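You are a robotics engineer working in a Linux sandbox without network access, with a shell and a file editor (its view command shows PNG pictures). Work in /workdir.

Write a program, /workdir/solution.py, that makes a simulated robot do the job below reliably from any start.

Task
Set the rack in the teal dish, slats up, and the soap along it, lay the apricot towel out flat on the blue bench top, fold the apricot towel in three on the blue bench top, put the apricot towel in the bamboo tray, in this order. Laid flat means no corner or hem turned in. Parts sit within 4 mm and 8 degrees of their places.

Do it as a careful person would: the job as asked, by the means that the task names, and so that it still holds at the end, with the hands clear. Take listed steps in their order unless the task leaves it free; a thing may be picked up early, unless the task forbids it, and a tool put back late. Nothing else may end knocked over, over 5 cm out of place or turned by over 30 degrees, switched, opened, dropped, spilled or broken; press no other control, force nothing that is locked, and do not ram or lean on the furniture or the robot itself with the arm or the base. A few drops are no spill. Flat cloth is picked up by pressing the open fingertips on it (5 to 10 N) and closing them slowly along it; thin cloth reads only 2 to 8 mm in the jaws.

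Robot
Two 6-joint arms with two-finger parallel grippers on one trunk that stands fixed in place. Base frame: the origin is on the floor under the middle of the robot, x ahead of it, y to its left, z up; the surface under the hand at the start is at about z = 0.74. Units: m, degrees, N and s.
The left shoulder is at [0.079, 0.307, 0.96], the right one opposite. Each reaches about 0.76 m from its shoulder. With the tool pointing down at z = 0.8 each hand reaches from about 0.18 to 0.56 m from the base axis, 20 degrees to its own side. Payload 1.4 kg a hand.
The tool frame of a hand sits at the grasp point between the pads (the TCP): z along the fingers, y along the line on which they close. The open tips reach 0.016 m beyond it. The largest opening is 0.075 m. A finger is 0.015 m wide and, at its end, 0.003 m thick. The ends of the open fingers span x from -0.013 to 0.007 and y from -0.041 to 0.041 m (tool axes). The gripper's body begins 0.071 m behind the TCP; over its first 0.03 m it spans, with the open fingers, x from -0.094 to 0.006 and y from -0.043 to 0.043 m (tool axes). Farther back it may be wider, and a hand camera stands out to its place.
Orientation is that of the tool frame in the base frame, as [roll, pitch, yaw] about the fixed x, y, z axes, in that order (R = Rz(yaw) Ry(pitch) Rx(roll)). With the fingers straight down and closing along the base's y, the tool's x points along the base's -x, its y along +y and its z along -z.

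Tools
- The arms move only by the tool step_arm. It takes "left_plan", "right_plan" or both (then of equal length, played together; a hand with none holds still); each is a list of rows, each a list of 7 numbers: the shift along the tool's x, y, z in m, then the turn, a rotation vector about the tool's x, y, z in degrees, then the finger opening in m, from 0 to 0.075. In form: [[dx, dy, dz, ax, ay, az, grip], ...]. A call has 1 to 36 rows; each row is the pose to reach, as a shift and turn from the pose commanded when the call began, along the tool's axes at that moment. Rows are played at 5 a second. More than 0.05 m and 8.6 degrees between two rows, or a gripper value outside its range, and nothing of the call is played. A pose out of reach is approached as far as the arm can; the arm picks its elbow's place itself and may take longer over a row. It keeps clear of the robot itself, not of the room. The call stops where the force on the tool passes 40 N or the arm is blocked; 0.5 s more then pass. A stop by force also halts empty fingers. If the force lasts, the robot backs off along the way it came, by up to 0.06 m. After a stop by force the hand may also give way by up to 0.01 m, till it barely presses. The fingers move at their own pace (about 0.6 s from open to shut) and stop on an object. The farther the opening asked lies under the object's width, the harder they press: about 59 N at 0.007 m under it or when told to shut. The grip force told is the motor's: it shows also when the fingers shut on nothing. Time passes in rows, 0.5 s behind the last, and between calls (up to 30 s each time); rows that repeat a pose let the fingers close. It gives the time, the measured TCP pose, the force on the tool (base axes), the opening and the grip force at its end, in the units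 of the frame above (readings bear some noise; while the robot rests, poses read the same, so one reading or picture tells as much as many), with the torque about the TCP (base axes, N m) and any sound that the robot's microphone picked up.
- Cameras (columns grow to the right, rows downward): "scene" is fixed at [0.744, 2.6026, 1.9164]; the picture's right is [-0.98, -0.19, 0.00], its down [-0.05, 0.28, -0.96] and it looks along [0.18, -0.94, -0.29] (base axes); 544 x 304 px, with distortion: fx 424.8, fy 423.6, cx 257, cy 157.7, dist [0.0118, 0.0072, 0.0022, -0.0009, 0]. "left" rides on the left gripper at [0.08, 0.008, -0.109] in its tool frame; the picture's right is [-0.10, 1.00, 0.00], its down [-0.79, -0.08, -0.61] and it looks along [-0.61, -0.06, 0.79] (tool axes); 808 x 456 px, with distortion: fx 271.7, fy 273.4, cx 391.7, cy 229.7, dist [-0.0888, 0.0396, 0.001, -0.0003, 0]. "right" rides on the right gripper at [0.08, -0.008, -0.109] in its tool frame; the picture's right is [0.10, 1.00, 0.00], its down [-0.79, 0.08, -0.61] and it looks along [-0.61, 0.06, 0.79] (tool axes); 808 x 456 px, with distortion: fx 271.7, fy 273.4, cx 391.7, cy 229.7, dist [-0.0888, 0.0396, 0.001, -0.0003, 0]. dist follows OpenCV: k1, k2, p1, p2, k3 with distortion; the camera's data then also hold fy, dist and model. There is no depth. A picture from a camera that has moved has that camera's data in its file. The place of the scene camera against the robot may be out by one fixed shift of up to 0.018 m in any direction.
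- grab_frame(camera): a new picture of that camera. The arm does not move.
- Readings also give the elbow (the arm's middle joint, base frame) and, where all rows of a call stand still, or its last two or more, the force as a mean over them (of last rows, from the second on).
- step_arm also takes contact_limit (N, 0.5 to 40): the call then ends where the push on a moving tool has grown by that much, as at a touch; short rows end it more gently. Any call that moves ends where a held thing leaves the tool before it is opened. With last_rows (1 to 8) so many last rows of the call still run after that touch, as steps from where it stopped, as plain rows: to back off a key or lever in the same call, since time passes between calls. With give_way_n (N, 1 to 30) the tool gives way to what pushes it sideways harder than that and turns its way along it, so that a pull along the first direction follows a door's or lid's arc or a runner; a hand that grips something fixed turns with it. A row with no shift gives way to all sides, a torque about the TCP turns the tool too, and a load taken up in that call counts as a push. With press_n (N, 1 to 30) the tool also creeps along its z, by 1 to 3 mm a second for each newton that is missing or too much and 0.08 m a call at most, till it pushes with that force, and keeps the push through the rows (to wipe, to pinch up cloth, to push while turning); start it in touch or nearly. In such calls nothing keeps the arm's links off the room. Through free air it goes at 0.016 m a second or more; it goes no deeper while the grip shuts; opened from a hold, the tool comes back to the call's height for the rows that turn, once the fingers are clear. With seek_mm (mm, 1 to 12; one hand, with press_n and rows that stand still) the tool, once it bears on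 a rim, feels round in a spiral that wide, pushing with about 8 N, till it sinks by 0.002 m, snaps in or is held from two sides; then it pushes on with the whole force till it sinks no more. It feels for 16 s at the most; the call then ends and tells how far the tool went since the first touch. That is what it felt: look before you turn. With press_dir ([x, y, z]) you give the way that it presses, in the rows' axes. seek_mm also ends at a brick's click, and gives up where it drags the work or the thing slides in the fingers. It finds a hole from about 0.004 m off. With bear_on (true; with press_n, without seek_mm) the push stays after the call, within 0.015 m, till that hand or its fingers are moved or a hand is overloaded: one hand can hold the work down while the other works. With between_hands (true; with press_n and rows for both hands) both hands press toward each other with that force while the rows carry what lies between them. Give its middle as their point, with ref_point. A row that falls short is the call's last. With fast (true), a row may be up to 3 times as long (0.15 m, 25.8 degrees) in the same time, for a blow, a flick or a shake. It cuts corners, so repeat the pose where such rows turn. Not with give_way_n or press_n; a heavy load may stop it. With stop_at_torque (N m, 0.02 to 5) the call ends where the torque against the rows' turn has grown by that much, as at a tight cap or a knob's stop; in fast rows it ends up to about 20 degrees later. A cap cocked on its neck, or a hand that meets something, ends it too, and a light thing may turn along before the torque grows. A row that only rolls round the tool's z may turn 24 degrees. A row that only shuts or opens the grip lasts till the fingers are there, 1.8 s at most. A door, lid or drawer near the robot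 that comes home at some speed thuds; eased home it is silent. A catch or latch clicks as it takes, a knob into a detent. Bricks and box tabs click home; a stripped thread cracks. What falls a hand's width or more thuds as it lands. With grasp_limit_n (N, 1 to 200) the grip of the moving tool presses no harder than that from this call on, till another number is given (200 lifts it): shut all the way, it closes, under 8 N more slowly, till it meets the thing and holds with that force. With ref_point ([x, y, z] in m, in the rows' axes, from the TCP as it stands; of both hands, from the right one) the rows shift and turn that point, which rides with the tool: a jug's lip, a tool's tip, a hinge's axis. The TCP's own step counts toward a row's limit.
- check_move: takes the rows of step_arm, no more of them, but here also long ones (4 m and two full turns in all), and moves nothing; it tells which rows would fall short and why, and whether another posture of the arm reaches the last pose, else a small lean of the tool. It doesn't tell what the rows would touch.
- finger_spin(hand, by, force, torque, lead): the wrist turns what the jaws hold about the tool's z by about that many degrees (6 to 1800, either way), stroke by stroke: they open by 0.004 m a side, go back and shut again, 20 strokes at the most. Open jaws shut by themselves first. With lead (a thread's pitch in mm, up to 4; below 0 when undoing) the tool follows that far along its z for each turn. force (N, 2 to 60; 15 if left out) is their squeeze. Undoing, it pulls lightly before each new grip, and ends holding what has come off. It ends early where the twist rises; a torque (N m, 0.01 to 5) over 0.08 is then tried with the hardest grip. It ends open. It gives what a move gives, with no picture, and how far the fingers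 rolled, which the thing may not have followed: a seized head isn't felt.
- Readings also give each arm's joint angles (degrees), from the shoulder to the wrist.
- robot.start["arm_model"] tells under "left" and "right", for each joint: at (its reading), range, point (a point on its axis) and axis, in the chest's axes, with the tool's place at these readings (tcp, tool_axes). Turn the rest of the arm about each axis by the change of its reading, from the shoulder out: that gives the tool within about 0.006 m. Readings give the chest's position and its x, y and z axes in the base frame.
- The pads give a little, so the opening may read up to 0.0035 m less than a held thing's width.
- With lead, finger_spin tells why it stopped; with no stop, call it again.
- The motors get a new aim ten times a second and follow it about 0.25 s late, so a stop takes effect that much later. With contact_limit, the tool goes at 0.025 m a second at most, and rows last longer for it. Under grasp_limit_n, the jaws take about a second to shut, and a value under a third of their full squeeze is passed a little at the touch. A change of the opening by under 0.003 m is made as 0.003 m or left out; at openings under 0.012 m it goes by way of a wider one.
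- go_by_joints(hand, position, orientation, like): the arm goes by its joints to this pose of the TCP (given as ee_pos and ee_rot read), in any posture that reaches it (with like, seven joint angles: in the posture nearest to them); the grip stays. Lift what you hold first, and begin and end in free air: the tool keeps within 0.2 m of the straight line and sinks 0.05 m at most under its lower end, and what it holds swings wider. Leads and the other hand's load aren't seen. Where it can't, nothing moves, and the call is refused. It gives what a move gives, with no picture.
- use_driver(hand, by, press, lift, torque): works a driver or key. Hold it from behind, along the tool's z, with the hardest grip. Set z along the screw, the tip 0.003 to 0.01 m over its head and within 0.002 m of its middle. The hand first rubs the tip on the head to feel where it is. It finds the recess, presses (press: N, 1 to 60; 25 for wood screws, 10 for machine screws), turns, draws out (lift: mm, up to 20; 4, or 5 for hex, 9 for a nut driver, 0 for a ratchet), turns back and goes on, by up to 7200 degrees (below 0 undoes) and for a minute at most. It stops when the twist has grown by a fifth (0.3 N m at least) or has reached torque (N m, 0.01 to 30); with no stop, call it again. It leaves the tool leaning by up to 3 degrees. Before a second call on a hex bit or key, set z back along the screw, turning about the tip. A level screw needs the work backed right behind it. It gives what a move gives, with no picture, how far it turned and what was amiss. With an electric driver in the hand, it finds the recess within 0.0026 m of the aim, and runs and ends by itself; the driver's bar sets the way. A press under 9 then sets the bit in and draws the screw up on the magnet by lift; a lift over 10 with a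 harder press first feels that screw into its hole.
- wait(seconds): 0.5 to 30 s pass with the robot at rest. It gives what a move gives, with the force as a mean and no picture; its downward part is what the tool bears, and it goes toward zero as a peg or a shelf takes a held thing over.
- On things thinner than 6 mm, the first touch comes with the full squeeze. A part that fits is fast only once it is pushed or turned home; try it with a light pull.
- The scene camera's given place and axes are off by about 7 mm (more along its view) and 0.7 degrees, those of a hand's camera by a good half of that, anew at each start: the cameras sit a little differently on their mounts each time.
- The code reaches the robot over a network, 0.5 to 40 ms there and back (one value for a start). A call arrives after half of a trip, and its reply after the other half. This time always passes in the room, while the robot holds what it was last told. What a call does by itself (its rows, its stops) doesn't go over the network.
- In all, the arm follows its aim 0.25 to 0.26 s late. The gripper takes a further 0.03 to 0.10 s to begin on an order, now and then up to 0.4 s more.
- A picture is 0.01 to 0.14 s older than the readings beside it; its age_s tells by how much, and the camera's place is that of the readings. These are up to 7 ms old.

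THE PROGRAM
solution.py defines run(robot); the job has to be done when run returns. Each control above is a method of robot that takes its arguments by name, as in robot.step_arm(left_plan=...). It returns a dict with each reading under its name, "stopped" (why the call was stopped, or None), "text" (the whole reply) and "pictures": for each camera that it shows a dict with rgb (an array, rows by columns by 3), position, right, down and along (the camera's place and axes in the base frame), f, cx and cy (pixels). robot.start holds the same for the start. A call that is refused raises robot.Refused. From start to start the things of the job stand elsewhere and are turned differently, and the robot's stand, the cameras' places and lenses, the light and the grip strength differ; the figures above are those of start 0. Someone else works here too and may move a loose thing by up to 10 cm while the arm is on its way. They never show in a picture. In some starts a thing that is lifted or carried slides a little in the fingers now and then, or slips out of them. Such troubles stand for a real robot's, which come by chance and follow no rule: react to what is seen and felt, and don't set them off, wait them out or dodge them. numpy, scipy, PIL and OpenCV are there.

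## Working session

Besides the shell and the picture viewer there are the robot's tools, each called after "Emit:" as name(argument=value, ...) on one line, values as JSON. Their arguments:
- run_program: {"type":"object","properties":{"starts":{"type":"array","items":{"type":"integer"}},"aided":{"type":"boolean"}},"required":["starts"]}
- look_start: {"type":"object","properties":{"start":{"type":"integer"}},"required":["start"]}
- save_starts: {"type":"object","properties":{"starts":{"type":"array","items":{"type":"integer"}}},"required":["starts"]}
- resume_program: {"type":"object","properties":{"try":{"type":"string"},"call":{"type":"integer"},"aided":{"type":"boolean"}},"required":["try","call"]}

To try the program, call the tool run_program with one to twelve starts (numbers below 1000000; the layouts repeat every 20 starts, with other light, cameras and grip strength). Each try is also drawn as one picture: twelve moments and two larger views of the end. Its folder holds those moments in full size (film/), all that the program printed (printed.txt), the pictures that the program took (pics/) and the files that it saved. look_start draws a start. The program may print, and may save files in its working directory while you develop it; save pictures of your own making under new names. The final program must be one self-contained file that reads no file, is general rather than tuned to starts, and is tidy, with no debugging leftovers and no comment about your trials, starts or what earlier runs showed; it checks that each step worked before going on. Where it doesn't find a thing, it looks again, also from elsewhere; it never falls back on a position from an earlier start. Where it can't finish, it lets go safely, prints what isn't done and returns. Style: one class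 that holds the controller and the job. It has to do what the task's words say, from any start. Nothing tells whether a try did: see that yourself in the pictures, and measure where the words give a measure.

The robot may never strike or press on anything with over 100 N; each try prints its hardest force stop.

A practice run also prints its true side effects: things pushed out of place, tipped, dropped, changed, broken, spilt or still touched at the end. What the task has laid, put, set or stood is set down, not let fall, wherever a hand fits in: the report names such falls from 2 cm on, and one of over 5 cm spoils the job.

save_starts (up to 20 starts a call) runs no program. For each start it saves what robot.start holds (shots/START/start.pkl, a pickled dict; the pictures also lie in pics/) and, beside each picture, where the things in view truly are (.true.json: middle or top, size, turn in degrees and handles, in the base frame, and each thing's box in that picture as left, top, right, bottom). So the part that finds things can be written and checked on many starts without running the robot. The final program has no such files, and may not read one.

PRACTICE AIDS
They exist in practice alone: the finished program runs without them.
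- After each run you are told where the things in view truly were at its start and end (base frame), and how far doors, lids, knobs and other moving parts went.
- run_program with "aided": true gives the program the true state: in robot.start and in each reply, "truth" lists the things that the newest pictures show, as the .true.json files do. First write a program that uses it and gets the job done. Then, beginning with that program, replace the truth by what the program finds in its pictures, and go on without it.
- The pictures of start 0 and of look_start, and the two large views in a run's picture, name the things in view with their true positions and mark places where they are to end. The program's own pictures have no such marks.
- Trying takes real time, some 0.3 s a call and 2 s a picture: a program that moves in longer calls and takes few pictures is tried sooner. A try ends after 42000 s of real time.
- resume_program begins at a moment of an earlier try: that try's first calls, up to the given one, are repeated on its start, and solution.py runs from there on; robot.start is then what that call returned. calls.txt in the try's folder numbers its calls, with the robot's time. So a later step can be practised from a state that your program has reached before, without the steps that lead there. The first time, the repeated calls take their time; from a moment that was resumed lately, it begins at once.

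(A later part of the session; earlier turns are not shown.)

```bash
cd /workdir/dev; cat part5_clothsight.py part6_spread.py part9_tail.py
```

```text
    # ------------------------------------------------------------------ seeing the towel on the bench

    def view_of(self, hand, point, back=0.08, height=0.17, tilt=32.0):
        """A picture of the bench around a point, from behind it, so that the fingers hide little."""
        way = unit((point - SHOULDER[hand]) * [1, 1, 0])
        tip = at(point - back * way, height)
        self.rise([hand], min(height, 0.1))
        self.move(hand, *self.air_pose(hand, tip, least=tilt), hold=1)
        return self.look(hand)

    def chart(self, views, height=0.003):
        """The bench from above in cells of CELL: the towel's outline, where bare bench shows, and the first cell's place."""
        origin = self.thing("bench")[0][:2] - np.array(SIZE["bench"][:2]) / 2
        shape = (np.array(SIZE["bench"][:2]) / CELL).astype(int)
        points = np.c_[origin + np.indices(shape).reshape(2, -1).T * CELL, np.full(shape.prod(), TOP + height)]
        votes, orange = np.zeros(shape), np.zeros(shape, bool)
        for view in views:
            pixels = self.project(view, points).reshape(*shape, 2)
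            r, g, b = np.moveaxis(self.sample(view.relative, pixels), 2, 0)
            inside = ((pixels > 2) & (pixels < np.array(view.dark.shape[::-1]) - 3)).all(2)
            towel = inside & (self.sample(view.mask["towel"].astype(np.float32), pixels) > 0.5)
            warm = inside & (r > 1.36 * b) & (r > 1.12 * g) & (r > 0.55)
            bare = inside & (r < 1.36 * b) & (b > 0.3) & (b > 0.8 * g) & ~towel
            votes += ((towel | warm) * 1.0 - bare) / np.linalg.norm(points - view.place, axis=1).reshape(shape) ** 3
            orange |= towel
        near = cv2.dilate(orange.astype(np.uint8), np.ones((25, 25), np.uint8)) > 0
        cloth = cv2.morphologyEx(((votes > 0) & near).astype(np.uint8), cv2.MORPH_OPEN, np.ones((2, 2), np.uint8))
        contours = [c[:, 0, ::-1] for c in cv2.findContours(cloth, cv2.RETR_EXTERNAL, cv2.CHAIN_APPROX_NONE)[0]
                    if cv2.contourArea(c) * CELL ** 2 > 0.0012]
        return SimpleNamespace(origin=origin, cloth=cloth, bare=votes < 0, outlines=[origin + c * CELL for c in contours])

    @staticmethod
    def cells(chart, layer, points):
        """A layer of a chart at points; False off the chart."""
        index = np.round((np.atleast_2d(points)[:, :2] - chart.origin) / CELL).astype(int)
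        inside = ((index >= 0) & (index < layer.shape)).all(1)
        return inside & (layer[tuple(np.where(inside, index.T, 0))] > 0)

    def corners_in(self, chart):
        """Square corners of the cloth against the bare bench: (place, heading into the cloth, length of the shorter leg)."""
        found = []
        for outline in chart.outlines:
            ring = np.vstack([outline, outline[:1]])
            marks = np.r_[0, np.cumsum(np.linalg.norm(np.diff(ring, axis=0), axis=1))]
            line = np.stack([np.interp(np.arange(0, marks[-1], CELL), marks, ring[:, k]) for k in range(2)], 1)
            ahead, behind = np.roll(line, -12, 0) - line, np.roll(line, 12, 0) - line
            sharp = (ahead * behind).sum(1) / (np.linalg.norm(ahead, axis=1) * np.linalg.norm(behind, axis=1) + 1e-9)
            for i in np.flatnonzero((sharp > -0.45) & (sharp >= np.max([np.roll(sharp, k) for k in range(-8, 9)], 0))):
                legs = []
                for sense in (1, -1):
                    run = line[(i + sense * np.arange(3, 50)) % len(line)]
                    middle = run[:17].mean(0)
                    way = np.linalg.svd(run[:17] - middle)[2][0]
                    way = way * np.sign(way @ (middle - line[i]))
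                    astray = np.abs((run - middle) @ [way[1], -way[0]]) > 0.0022 + 0.00007 * np.arange(len(run))
                    legs.append((middle, way, (3 + np.argmax(np.r_[astray, True])) * CELL))
                (p, u, m), (q, v, n) = legs
                if abs(u @ v) > 0.3 or min(m, n) < 0.038:
                    continue
                corner = p + u * np.linalg.solve(np.c_[u, -v], q - p)[0]
                steps = np.arange(0.0, 0.036, 0.005)[:, None]
                outside = np.vstack([corner + steps * u - 0.008 * v, corner + steps * v - 0.008 * u])
                filled = self.cells(chart, chart.cloth, corner + (steps + 0.006) * (u + v) / 1.4).all()
                if filled and self.cells(chart, chart.bare, outside).mean() > 0.75 and np.linalg.norm(corner - line[i]) < 0.007:
                    found.append((at(corner, 0.0), heading(u + v), min(m, n)))
        return found

    # ------------------------------------------------------------------ laying the towel out

    def site(self):
        """The middle of the towel's near edge when it lies flat: as near and as central as the things around allow."""
        grid = np.array([[x, y, 0.0] for x in np.linspace(0, TOWEL[1] + 0.03, 10) for y in np.linspace(-0.5, 0.5, 14) * TOWEL[0]])
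        spots = [at((x, y), 0.0) for x in np.arange(0.44, 0.64, 0.01) for y in np.arange(-0.06, 0.2, 0.01)]

        def cost(spot):
            lack = sum(max(0.0, 0.04 - self.distance(name, spot + grid).min()) for name in STANDING)
            return 20 * lack + spot[0] + 0.7 * abs(spot[1] - 0.01)

        return min(spots, key=cost)

    def let_go(self, hand):
        """Open a hand and draw it back out of the cloth."""
        self.set_grip([hand], OPEN, 2)
        self.hold[hand] = None
        place, axes = self.pose(hand)
        back = place - 0.07 * axes[:, 2] + [0, 0.02 * SIDE[hand], 0.01]
        self.follow({hand: [(back, None, None), (back + [-0.03, 0.04 * SIDE[hand], 0.05], None, None)]}, pace=0.025)

    def turn_line(self, ends):
        """Lead both hands to new points, turning the towel between them as a line that grows no longer than at its ends."""
        (a0, b0), (a1, b1) = [self.tip(hand) for hand in HANDS], [ends[hand] for hand in HANDS]
        d0, d1 = a0 - b0, a1 - b1
        paths = {hand: [] for hand in HANDS}
        for t in np.arange(1, 9) / 8:
            angle = np.arctan2(d0[2], d0[1]) * (1 - t) + np.arctan2(d1[2], d1[1]) * t
            length = np.hypot(*d0[1:]) * (1 - t) + np.hypot(*d1[1:]) * t
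            span = np.array([d0[0] * (1 - t) + d1[0] * t, length * np.cos(angle), length * np.sin(angle)]) * (1 - 0.2 * t * (1 - t))
            for hand in HANDS:
                paths[hand].append((a0 + b0) / 2 * (1 - t) + (a1 + b1) / 2 * t + SIDE[hand] * span / 2)
        self.sweep(paths, 0.15)

    def hand_over(self, hand):
        """With both hands on the hanging towel, let it hang from the lower one instead."""
        giver = OTHER[hand]
        top = at(HANG[hand], HANG_HEIGHT)
        length = np.linalg.norm(self.tip(hand) - self.tip(giver))
        self.turn_line({hand: top, giver: top + 0.9 * length * unit([0, SIDE[giver], -1.3])})
        self.let_go(giver)

    def hang(self, hand):
        """Let the towel hang from a hand alone, clear of the bench."""
        tip, top = self.tip(hand), at(HANG[hand], HANG_HEIGHT)
        if np.linalg.norm(tip - top) > 0.04:
            over = (max(self.site()[0] + 0.07, top[0]), top[1])
            self.sweep({hand: [at(tip, max(0.1, tip[2] - TOP)), at(over, max(0.3, tip[2] - TOP)), at(over, 0.54), top]}, 0.16)

    def lay_flap(self, hand):
        """With the towel held by two opposite corners, lay it down so that its free corners trail toward the robot.

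        Gives the place where the one on that hand's side should lie.
        """
        length = np.linalg.norm(self.tip("left") - self.tip("right"))
        site = self.site()
        aim = site + [0.0, 0.085 * SIDE[hand], 0.0]

        def ends(ahead, height):
            middle = at(aim + [ahead, -0.1 * SIDE[hand], 0], height)
            return {h: middle + [0, SIDE[h] * length / 2, 0] for h in HANDS}

        self.turn_line(ends(-0.01, 0.32))
        self.note("spread")
        self.sweep({h: [ends(*step)[h] for step in ((0.0, 0.23), (0.05, 0.17), (0.17, 0.075))] for h in HANDS}, 0.12)
        return aim + [0.03, 0, 0]

    def corner_pose(self, hand, corner):
        """The TCP pose for pinching a corner that lies on the bench."""
        place, inward, _ = corner
        return self.pinch_pose(hand, place + 0.034 * rot(2, inward)[:, 0], inward + 90 + 12 * SIDE[hand])

    def take_corner(self, hand, near, fits=lambda corner: True):
        """Pinch up the flat corner that lies nearest to a point and fits; tells whether the hand has it."""
        corners = self.corners_in(self.chart([self.view_of(hand, near)]))
        self.note("corners", corners)
        corners = [corner for corner in corners if fits(corner) and self.corner_pose(hand, corner)]
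        for corner in sorted(corners, key=lambda corner: np.linalg.norm(corner[0] - near) - corner[2])[:2]:
            place, axes = self.corner_pose(hand, corner)
            hover = place + [0, 0, 0.055] - 0.025 * rot(2, heading(axes[:, 1]) - 90)[:, 0]
            self.follow({hand: [(hover + [0, 0, 0.04], axes, OPEN), (hover, axes, OPEN)]}, hold=1)
            again = [c for c in self.corners_in(self.chart([self.look(hand)])) if np.linalg.norm(c[0] - corner[0]) < 0.02]
            self.note("again", again)
            pose = self.corner_pose(hand, again[0]) if again else None
            if pose is None:
                continue
            if self.pinch(hand, *pose, 0.05) and self.width(hand) < 0.006:
                self.hold[hand] = "flat"
                self.grip_turn[hand] = wrap(heading(pose[1][:, 1]) - 90 - again[0][1])
                return True
            self.let_go(hand)
        return False

    def lay_down(self):
        """Lay the towel down by the two corners of a long edge, drawing it toward the robot, and let go."""
        site = self.site()
        yaws = {hand: float(np.clip(self.grip_turn[hand] - 45 * SIDE[hand], -25, 25)) for hand in HANDS}

        def carry(steps, half, speed):
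            self.sweep({hand: [at(site + [ahead, half * SIDE[hand], 0], height) for ahead, height in steps] for hand in HANDS}, speed, yaws)

        far = min(0.31, 0.785 - site[0])
        carry([(0.1, 0.14), (0.16, 0.34)], 0.15, 0.15)
        for half in (0.165, 0.175, 0.185):
            carry([(0.16, 0.34)], half, 0.1)
            self.note("curtain")
        half = abs(self.tip("left")[1] - self.tip("right")[1]) / 2
        carry([(far, 0.27), (far - 0.03, 0.21), (far - 0.17, 0.06), (0.06, 0.035), (0.025, 0.03), (0.025, 0.012)], half, 0.12)
        self.note("laid")
        self.set_grip(HANDS, 0.05, 3)
        self.follow({hand: [(self.pose(hand)[0] + [0, 0, 0.03], None, None), (self.pose(hand)[0] + [-0.03, 0, 0.1], None, OPEN)]
                     for hand in HANDS}, pace=0.02)
        self.hold = dict.fromkeys(HANDS)

    def spread_out(self):
        """Work from any hold on the towel to both corners of a long edge, and lay it flat by them."""
        for _ in range(8):
            self.hold = {hand: self.hold[hand] if self.has_cloth(hand) else None for hand in HANDS}
            self.note("round", self.hold)
            if all(kind == "flat" for kind in self.hold.values()):
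                self.lay_down()
                return
            if not any(self.hold.values()):
                if "towel" in self.found:
                    raise RuntimeError("dropped")
                self.take_from_basket()
                self.found.add("towel")
                self.on_bench.discard("basket")
                self.hold["right"] = "anywhere"
            holder = max(HANDS, key=lambda hand: HOLDS.index(self.hold[hand]))
            taker = OTHER[holder]
            if self.hold[taker]:
                self.let_go(taker)
            self.hang(holder)
            if not self.take_lowest(taker):
                raise RuntimeError("no lowest corner")
            self.hold[taker] = "hanging"
            self.note("taken")
            if self.hold[holder] == "anywhere":
                self.hand_over(taker)
                continue
            near = self.lay_flap(taker)
            self.let_go(taker)
            self.note("flap")
            last = self.hold[holder] == "flat"
            self.take_corner(taker, near, lambda corner: not last or np.linalg.norm(corner[0] - self.tip(holder)) > 0.28)
        raise RuntimeError("the towel would not lie flat")

def run(robot):
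    BenchJob(robot).run()
```

```bash
cd /workdir/dev; cat part2_vision.py
```

```text
    # ------------------------------------------------------------------ pictures

    @staticmethod
    def picture_axes(picture):
        u, _, vt = np.linalg.svd(np.array([picture["right"], picture["down"], picture["along"]], float).T)
        return u @ vt

    @staticmethod
    def sample(image, pixels):
        pixels = np.asarray(pixels, np.float32)
        values = cv2.remap(image, pixels.reshape(len(pixels), -1, 2), None, cv2.INTER_LINEAR,
                           borderMode=cv2.BORDER_REPLICATE)
        return values.reshape(pixels.shape[:-1] + image.shape[2:])

    @staticmethod
    def rays(view, pixels):
        """Directions (x, y, 1) in the camera's frame, by the lens figures as told."""
        picture = view.picture
        if not len(pixels):
            return np.zeros((0, 3))
        matrix = np.array([[picture["f"], 0, picture["cx"]], [0, picture["fy"], picture["cy"]], [0, 0, 1.0]])
        flat = cv2.undistortPointsIter(np.asarray(pixels, float).reshape(-1, 1, 2), matrix,
                                       np.asarray(picture["dist"], float), None, None, (3, 25, 1e-6)).reshape(-1, 2)
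        return np.c_[flat, np.ones(len(flat))]

    def aim(self, view, arm, play):
        """Set the view's tool and camera pose and lens correction from an arm model."""
        shift, axes = self.mount[view.hand]
        view.tool = self.forward(view.hand, view.q + arm[:6] + play)
        view.place = view.tool[0] + view.tool[1] @ (shift + arm[6:9] / 1000)
        view.axes = view.tool[1] @ axes @ turn(arm[9:12])
        view.scale = np.array([1 + arm[12] / 100] * 2 + [1.0])
        view.shift = np.r_[arm[13:15] / view.picture["f"], 0.0]

    @staticmethod
    def project(view, points):
        """Pixels of points in the base frame; points out of view land far outside the picture."""
        picture = view.picture
        local = (np.atleast_2d(points) - view.place) @ view.axes
        depth = np.maximum(local[:, 2], 0.4 * np.hypot(local[:, 0], local[:, 1]) + 1e-6)
        x, y, _ = ((local / depth[:, None] - view.shift) / view.scale).T
        k1, k2, p1, p2, k3 = picture["dist"]
        r2 = x * x + y * y
        radial = 1 + r2 * (k1 + r2 * (k2 + r2 * k3))
        return np.c_[picture["f"] * (x * radial + 2 * p1 * x * y + p2 * (r2 + 2 * x * x)) + picture["cx"],
                     picture["fy"] * (y * radial + p1 * (r2 + 2 * y * y) + 2 * p2 * x * y) + picture["cy"]]

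    def cast(self, view, pixels, height=0.0):
        """Where pixels meet the level at a height over the bench top."""
        way = (self.rays(view, pixels) * view.scale + view.shift) @ view.axes.T
        return view.place + way * ((TOP + height - view.place[2]) / np.minimum(way[:, 2], -1e-3))[:, None]

    def over_bench(self, points, margin=0.0):
        place, axes = self.thing("bench")
        return (np.abs((np.atleast_2d(points) - place) @ axes)[:, :2] < np.array(SIZE["bench"][:2]) / 2 + margin).all(1)

    def sort_colours(self, view):
        """Take the picture's colours relative to the bench's, and mark what has which colour."""
        smooth = cv2.GaussianBlur(view.picture["rgb"].astype(np.float32), (0, 0), 0.8) + 6.0
        rows, columns = np.indices(smooth.shape[:2], dtype=np.float32)
        outward = ((columns - view.picture["cx"]) ** 2 + (rows - view.picture["cy"]) ** 2) / 400.0 ** 2
        grid = np.s_[4::8, 4::8]
        ground = self.cast(view, np.c_[columns[grid].ravel(), rows[grid].ravel()])
        if "bench" in self.found:
            inner = self.over_bench(ground, -0.03)
        else:
            inner = (np.abs(ground[:, 0] - 0.58) < 0.22) & (np.abs(ground[:, 1] - 0.1) < 0.4)
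        logs, far = np.log(smooth[grid].reshape(-1, 3)), outward[grid].ravel()
        tint = logs[:, [0, 2]] - logs[:, 1:2]
        colour = self.bench_colour.get(view.hand)
        level = np.log(150.0)
        if inner.sum() > 30:
            inner &= (logs[:, 1] > np.percentile(logs[inner, 1], 90) - 0.7)
            if colour is None:
                colour = np.array([np.median(tint[inner], axis=0), [0.0, 0.0]])
            basis = np.c_[np.ones(len(far)), far]
            for spread in (0.1, 0.07, 0.06):
                near = inner & (np.abs(tint - basis @ colour) < spread).all(1)
                unclipped = near & (logs.max(1) < np.log(252.0))
                a = basis[unclipped]
                colour = colour + np.linalg.solve(a.T @ a + 30 * np.eye(2), a.T @ (tint[unclipped] - a @ colour))
            if near.sum() > 30:
                level = np.median(logs[near, 1])
                self.bench_colour[view.hand] = colour
        if colour is None:
            raise RuntimeError("the bench is not in view")
        tints = np.exp(colour[0] + outward[..., None] * colour[1]).astype(np.float32)
        view.relative = smooth / (np.float32(np.exp(level)) * np.dstack([tints[..., 0], np.ones_like(rows), tints[..., 1]]))
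        r, g, b = np.moveaxis(view.relative, 2, 0)
        red, blue = np.log(r / g), np.log(b / g)
        glare = (smooth[..., 2] > 252) & (smooth[..., 0] < smooth[..., 1] + 2) & (smooth[..., 1] > 215)
        view.dark = view.relative.max(2) < 0.45
        view.mask = {
            "bench": ((red < 0.09) & (red > -0.15) & (np.abs(blue) < 0.09) & (g > 0.35)) | glare,
            "dish": (red < -0.17) & (blue < -0.02) & (g > 0.16),
            "soap": (red > 0.11) & (blue > -0.045) & (red + 2.2 * blue > 0.09) & (r > 0.5) & ~glare,
            "basket": (red > 0.0) & (red < 0.19) & (blue < -0.17) & (blue < -0.06 - red) & (g > 0.3),
            "wood": (red > 0.2) & (blue < -0.22) & (red < 0.3 - 0.35 * blue) & (red > -0.42 * blue) & (g > 0.25),
            "towel": (red > 0.42) & (blue < -0.27) & (red > 0.3 - 0.35 * blue) & (blue < -0.42 * red) & (r > 0.2),
        }
        coarse = self.over_bench(ground).reshape(rows[grid].shape).astype(np.uint8)
        view.mask["basket"] &= cv2.resize(coarse, rows.shape[::-1], interpolation=cv2.INTER_NEAREST) > 0
        view.mask["rack"] = view.mask["tray"] = view.mask["wood"]
        view.contrast = {"bench": g + b - r, "dish": g - r, "soap": r + b - 2 * g, "rack": r - b, "tray": r - b,
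                         "basket": g - b, "towel": r - b}

    def outline(self, view, name, region, beside):
        """Rays through the region's outline, at the places where the mask beside lies outside it."""
        contours, _ = cv2.findContours(region, cv2.RETR_EXTERNAL, cv2.CHAIN_APPROX_NONE)
        if not contours:
            return np.zeros((0, 3))
        pixels = np.vstack(contours)[:, 0].astype(np.float32)
        if name != "bench":
            filled = cv2.fillConvexPoly(np.zeros_like(region), cv2.convexHull(pixels.astype(np.int32)), 1)
            if name == "rack":
                core = cv2.erode(filled, np.ones((5, 5), np.uint8))
                pixels = pixels[core[pixels[:, 1].astype(int), pixels[:, 0].astype(int)] == 0]
                region = filled
        pixels = pixels[(pixels > 4).all(1) & (pixels < np.array(region.shape[::-1]) - 5).all(1)]
        pixels = pixels[::6 if name in ("bench", "tray", "basket") else max(2, len(pixels) // 130)]
        if len(pixels) < 4:
            return np.zeros((0, 3))
        soft = cv2.blur(region.astype(np.float32), (7, 7))
        normal = np.stack([self.sample(soft, pixels - d) - self.sample(soft, pixels + d) for d in 2 * np.eye(2)], 1)
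        normal /= np.linalg.norm(normal, axis=1, keepdims=True) + 1e-9
        steps = np.arange(-4.0, 4.1, 0.5)
        profile = self.sample(view.contrast[name], pixels[:, None] + normal[:, None] * steps[:, None])
        fall = profile[:, :-2] - profile[:, 2:]
        fall = np.maximum(fall - 0.45 * fall.max(1, keepdims=True), 0) + 1e-9
        if name == "dish":
            fall *= np.cumsum(fall[:, ::-1], 1)[:, ::-1] < 0.8 * fall.sum(1, keepdims=True) + fall
        offset = (fall * steps[1:-1]).sum(1) / fall.sum(1)
        keep = (np.abs(offset) < 2.9) & (self.sample(beside.astype(np.float32), pixels + 5 * normal) > 0.5)
        return self.rays(view, (pixels + normal * offset[:, None])[keep])

    def fingertips(self, view):
        """Once for each hand: rays through both fingertips, with the points in the tool frame that they show."""
        opening, found, shifts = self.width(view.hand), [], []
        if opening < 0.06 or view.hand in self.tips_known:
            return []
        for side in (-1, 1):
            point = np.array([0.006, side * (opening / 2 + 0.0017), TIP[2]])
            u, v = self.project(view, view.tool[0] + view.tool[1] @ point)[0].round().astype(int)
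            window = np.s_[v - 28:v + 36, u - 30:u + 30]
            patch = cv2.resize(view.relative[window].max(2), None, fx=4, fy=4)
            behind, finger = np.percentile(patch, 75), np.percentile(patch, 4)
            _, labels = cv2.connectedComponents((patch < (behind + finger) / 2).astype(np.uint8))
            if behind < 2 * finger or not labels[-1].any():
                continue
            ys, xs = np.nonzero(labels == np.bincount(labels[-1][labels[-1] > 0]).argmax())
            top = ys.min()
            if not 8 < top < len(patch) - 45 or not 11 < np.ptp(xs[ys == top + 40]) / 4 < 17:
                continue
            pixel = [u - 30 + xs[ys == top + 8].mean() / 4 - 0.375, v - 28 + top / 4 - 0.5]
            if view.mask["bench"][int(pixel[1]) - 8:int(pixel[1]) - 4, int(pixel[0]) - 5:int(pixel[0]) + 6].all():
                found.append((self.rays(view, [pixel])[0], point))
                shifts.append(np.subtract(pixel, (u, v)))
        if len(found) < 2 or np.linalg.norm(shifts[0] - shifts[1]) > 10:
            return []
        self.tips_known.add(view.hand)
        return found

    # ------------------------------------------------------------------ fitting outlines

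    def thing(self, name, values=None):
        """Pose of a thing that stands on the bench."""
        x, y, yaw = self.state[SLOT[name]] if values is None else values
        return np.array([x / 1000, y / 1000, TOP]), rot(2, yaw)

    @staticmethod
    def pair(view, name, pose, rays, gate):
        """Pair outline rays with the nearest edges of the thing's shape; drop those over gate pixels off."""
        local = (SHAPE[name] @ pose[1].T + pose[0] - view.place) @ view.axes
        true = rays * view.scale + view.shift
        if name == "bench":
            x, y, _ = (view.place - pose[0]) @ pose[1]
            near, right, left = (int(v) for v in (x > SHAPE[name][0, 0], y > SHAPE[name][0, 1], y < SHAPE[name][2, 1]))
            edges = np.array([(near, 2 + near), (right, 4 + right), (2 + left, 6 + left), (5, 7)])
            a, b = local[edges[:, 0]], local[edges[:, 1]]
            normal = np.cross(a, b)
            off = np.abs(true @ normal.T) / np.hypot(normal[:, 0], normal[:, 1])
            off[(true @ np.cross(normal, a).T < 0) | (true @ np.cross(b, normal).T < 0)] = 9.0
            nearest, off = off.argmin(1), off.min(1)
        else:
            flat = local[:, :2] / np.maximum(local[:, 2:], 0.01)
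            hull = cv2.convexHull(flat.astype(np.float32), returnPoints=False)[:, 0]
            edges = np.c_[hull, np.roll(hull, -1)]
            along = flat[edges[:, 1]] - flat[edges[:, 0]]
            normal = along[:, ::-1] * [1, -1] / (np.linalg.norm(along, axis=1, keepdims=True) + 1e-9)
            off = true[:, :2] @ normal.T - (normal * flat[edges[:, 0]]).sum(1)
            nearest, off = off.argmax(1), np.abs(off.max(1))
        keep = off * view.picture["f"] < gate
        return rays[keep], edges[nearest[keep]]

    @staticmethod
    def misfit(view, name, pose, rays, edges):
        """Pixel distances of paired rays from their edges."""
        local = (SHAPE[name] @ pose[1].T + pose[0] - view.place) @ view.axes
        a, b = local[edges[:, 0]], local[edges[:, 1]]
        normal = a[:, [1, 2, 0]] * b[:, [2, 0, 1]] - a[:, [2, 0, 1]] * b[:, [1, 2, 0]]
        return ((normal * (rays * view.scale + view.shift)).sum(1) * view.picture["f"]
                / (np.hypot(normal[:, 0], normal[:, 1]) + 1e-12))

    def fit(self, view, name, rays, start, spread, gates=(60, 30, 15, 8, 5, 3, 3)):
        """Fit a thing's pose to its outline; spread: how far (mm, degrees) it may move along and about its axes."""
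        spread = np.asarray(spread, float)
        free, change = np.flatnonzero(spread), np.zeros(6)

        def pose(c):
            return start[0] + start[1] @ c[:3] / 1000, start[1] @ turn(c[3:])

        information = np.diag(spread[free] ** -2.0)
        for gate in gates:
            paired = self.pair(view, name, pose(change), rays, gate)
            error = self.misfit(view, name, pose(change), *paired)
            slope = np.stack([(self.misfit(view, name, pose(change + 0.05 * np.eye(6)[i]), *paired) - error) / 0.05
                              for i in free], 1)
            weighted = slope.T / (4.0 + (6.0 * error / gate) ** 2)
            information = weighted @ slope + np.diag(spread[free] ** -2.0)
            change[free] -= np.linalg.solve(information, weighted @ error + change[free] / spread[free] ** 2)
        doubt = np.zeros(6)
        doubt[free] = np.sqrt(np.diag(np.linalg.inv(information)))
        return SimpleNamespace(pose=pose(change), rays=rays, doubt=doubt,
                               agreeing=len(self.pair(view, name, pose(change), rays, 3.0)[0]))

    def patches(self, view, name):
        """The patches of a thing's colour that lie over the bench: (mask, middle, length, width)."""
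        mask = cv2.morphologyEx(view.mask[name].astype(np.uint8), cv2.MORPH_OPEN, np.ones((2, 2), np.uint8))
        gap = {"rack": 7, "dish": 41, "basket": 41}.get(name, 1)
        joined = cv2.dilate(mask, np.ones((gap, gap), np.uint8))
        _, labels, stats, middles = cv2.connectedComponentsWithStats(joined)
        found = []
        for i in 1 + np.argsort(-stats[1:, 4])[:10]:
            region = ((labels == i) & (mask > 0)).astype(np.uint8)
            if region.sum() < 120 or not self.over_bench(self.cast(view, middles[i:i + 1], 0.02), 0.01)[0]:
                continue
            ground = self.cast(view, cv2.convexHull(cv2.findNonZero(region))[:, 0], 0.7 * SIZE[name][2])
            middle, sides, _ = cv2.minAreaRect(ground[:, :2].astype(np.float32))
            found.append((region, np.array(middle), max(sides), min(sides)))
        return found

    def search(self, view, name, height=0.0, beside=None):
        """Find a thing that stands at a height over the bench, wherever it is in the picture."""
        length, width, _ = SIZE[name]
        best = None
        for region, middle, long_side, short_side in self.patches(view, name):
            if not (0.7 * length < long_side < 1.15 * length + 0.04 and 0.5 * width < short_side < 1.15 * width + 0.04):
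                continue
            rays = self.outline(view, name, region, view.mask["bench"] if beside is None else beside)
            if len(rays) < 20:
                continue
            for yaw in (0, 45, 90, 135):
                match = self.fit(view, name, rays, (at(middle, height), rot(2, yaw)), [60, 60, 6, 0, 0, 40])
                sure = match.doubt[:2].max() < 3 and match.doubt[5] < 3
                if sure and match.agreeing > max(0.8 * len(rays), best.agreeing if best else 0):
                    best = match
        return best

    def track(self, view, name, pose, spread, beside=None, margin=14):
        """Find a thing near where it is expected, also if only part of it shows."""
        hull = cv2.convexHull(self.project(view, SHAPE[name] @ pose[1].T + pose[0]).clip(-2000, 3000).astype(np.int32))
        near = cv2.fillConvexPoly(np.zeros(view.dark.shape, np.uint8), hull, 1)
        near = cv2.dilate(near, np.ones((2 * margin + 1,) * 2, np.uint8))
        region = cv2.morphologyEx(view.mask[name].astype(np.uint8) & near, cv2.MORPH_OPEN, np.ones((2, 2), np.uint8))
        if region.sum() < 100:
            return None
        rays = self.outline(view, name, region, view.mask["bench"] if beside is None else beside)
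        if len(rays) < 15:
            return None
        match = self.fit(view, name, rays, pose, spread, (margin + 4, margin, 8, 5, 3, 3))
        return match if match.agreeing > max(14, 0.6 * len(rays)) else None

    def place_bench(self, view, rays):
        """A first guess of the bench's place, from its outline."""
        def score(x, y):
            pose = self.thing("bench", (x, y, 0.0))
            error = self.misfit(view, "bench", pose, *self.pair(view, "bench", pose, rays, 30))
            return (1 - (error / 30) ** 2).sum()

        guesses = [(x, y) for x in range(440, 801, 30) for y in range(-150, 401, 30)]
        self.state[SLOT["bench"]] = (*max(guesses, key=lambda guess: score(*guess)), 0.0)
        self.found.add("bench")

    def adjust(self, view, seen, tips, gates):
        """One Kalman update of the arm model and the things' places; seen: {name: (rays, guessed place)}.

        Each picture has its own joint play, and each thing may have jumped since the last one.
        """
        loose = [name for name in seen if name != "bench"]
        play = slice(SLOTS, SLOTS + 6)
        jump = {name: slice(play.stop + 3 * i, play.stop + 3 * i + 3) for i, name in enumerate(loose)}
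        prior = np.r_[self.state, np.zeros(6 + 3 * len(loose))]
        z = np.r_[view.state, view.play, np.zeros(3 * len(loose))]
        for name in loose:
            z[jump[name]] = seen[name][1] - z[SLOT[name]]
        jump_spread = {name: np.array([100.0, 100.0, 60.0]) for name in loose}
        known = np.linalg.inv(self.covariance)
        arm = SLOT[view.hand]

        def pose(v, name):
            return self.thing(name, v[SLOT[name]] + (v[jump[name]] if name in jump else 0.0))

        def errors(v, pairs):
            self.aim(view, v[arm], v[play])
            parts = [self.misfit(view, name, pose(v, name), *pairs[name]) for name in seen]
            for ray, point in tips:
                local = (view.tool[0] + view.tool[1] @ point - view.place) @ view.axes
                parts.append((local / local[2] - ray * view.scale - view.shift)[:2] * view.picture["f"])
            return np.concatenate(parts)

        for count, gate in enumerate(gates):
            self.aim(view, z[arm], z[play])
            pairs = {name: self.pair(view, name, pose(z, name), seen[name][0], gate) for name in seen}
            error = errors(z, pairs)
            slope = np.zeros((len(error), len(z)))
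            for i in np.r_[(arm, *(SLOT[name] for name in seen))]:
                slope[:, i] = (errors(z + 0.02 * (np.arange(len(z)) == i), pairs) - error) / 0.02
            slope[:, play] = slope[:, arm][:, :6]
            for name in loose:
                slope[:, jump[name]] = slope[:, SLOT[name]]
            noise = np.concatenate([np.full(len(pairs[name][0]), max(EDGE_NOISE[name], gate / 1.5)) for name in seen])
            weight = np.r_[noise ** -2.0 / (1 + (2.5 * error[:len(noise)] / gate) ** 2), np.full(2 * len(tips), 3.0)]
            belief = block_diag(known, np.diag(np.concatenate([JOINT_PLAY, *jump_spread.values()]) ** -2.0))
            covariance = np.linalg.inv(belief + (slope.T * weight) @ slope)
            z = z - covariance @ (belief @ (z - prior) + (slope.T * weight) @ error)
            if count == len(gates) - 3:
                for name in loose:
                    doubt = covariance[jump[name], jump[name]] + np.eye(3)
                    if name in self.found and z[jump[name]] @ np.linalg.solve(doubt, z[jump[name]]) < 12:
                        jump_spread[name] = np.array([0.6, 0.6, 0.5])
        merge = np.eye(SLOTS, len(z))
        for name in loose:
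            merge[SLOT[name], jump[name]] = np.eye(3)
        view.state, view.play = merge @ z, z[play]
        self.aim(view, z[arm], view.play)
        return merge @ covariance @ merge.T

    def look(self, hand):
        """Take a picture, refine the model with it and note which things it shows."""
        picture = self.robot.grab_frame(camera=hand)["pictures"][hand]
        shift, axes = self.mount[hand]
        tool_axes = self.picture_axes(picture) @ axes.T
        view = SimpleNamespace(hand=hand, picture=picture, play=np.zeros(6),
                               q=self.inverse(hand, picture["position"] - tool_axes @ shift, tool_axes)[0])
        self.aim(view, self.state[SLOT[hand]], view.play)
        self.sort_colours(view)
        bench = cv2.morphologyEx(view.mask["bench"].astype(np.uint8), cv2.MORPH_OPEN, np.ones((3, 3), np.uint8))
        _, labels, stats, _ = cv2.connectedComponentsWithStats(bench)
        bench = ((stats[:, 4] > 1500)[labels] & (labels > 0)).astype(np.uint8)
        rays = self.outline(view, "bench", bench, ~(view.mask["towel"] | view.mask["wood"]))
        if "bench" not in self.found:
            self.place_bench(view, rays)
        seen, tips, view.state = {"bench": (rays, None)}, self.fingertips(view), self.state
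        joints = np.arange(6) + SLOT[hand].start
        self.covariance[joints, joints] += (0.3 * JOINT_PLAY) ** 2
        rough = self.covariance[joints, joints].sum() > 5
        self.adjust(view, seen, tips, (45, 45, 30, 20, 12, 8, 5) if rough else (14, 9, 5))
        for name in sorted(self.on_bench):
            match = None
            if name in self.found:
                match = self.track(view, name, self.thing(name, view.state[SLOT[name]]), [12, 12, 2, 0, 0, 6])
            if match is None or match.agreeing < 0.8 * len(match.rays):
                match = self.search(view, name) or match
            if match and unit(view.place - match.pose[0])[2] > 0.5:
                yaw, before = heading(match.pose[1][:, 0]), self.state[SLOT[name]][2]
                seen[name] = (match.rays, np.r_[match.pose[0][:2] * 1000, before + wrap(yaw - before, 90 if name == "basket" else 180)])
        self.covariance = self.adjust(view, seen, tips, (10, 6, 4, 3, 3))
        self.state, self.play[hand] = view.state, view.play
        self.found |= set(seen)
        view.seen, view.evidence = set(seen), seen
        return view
```

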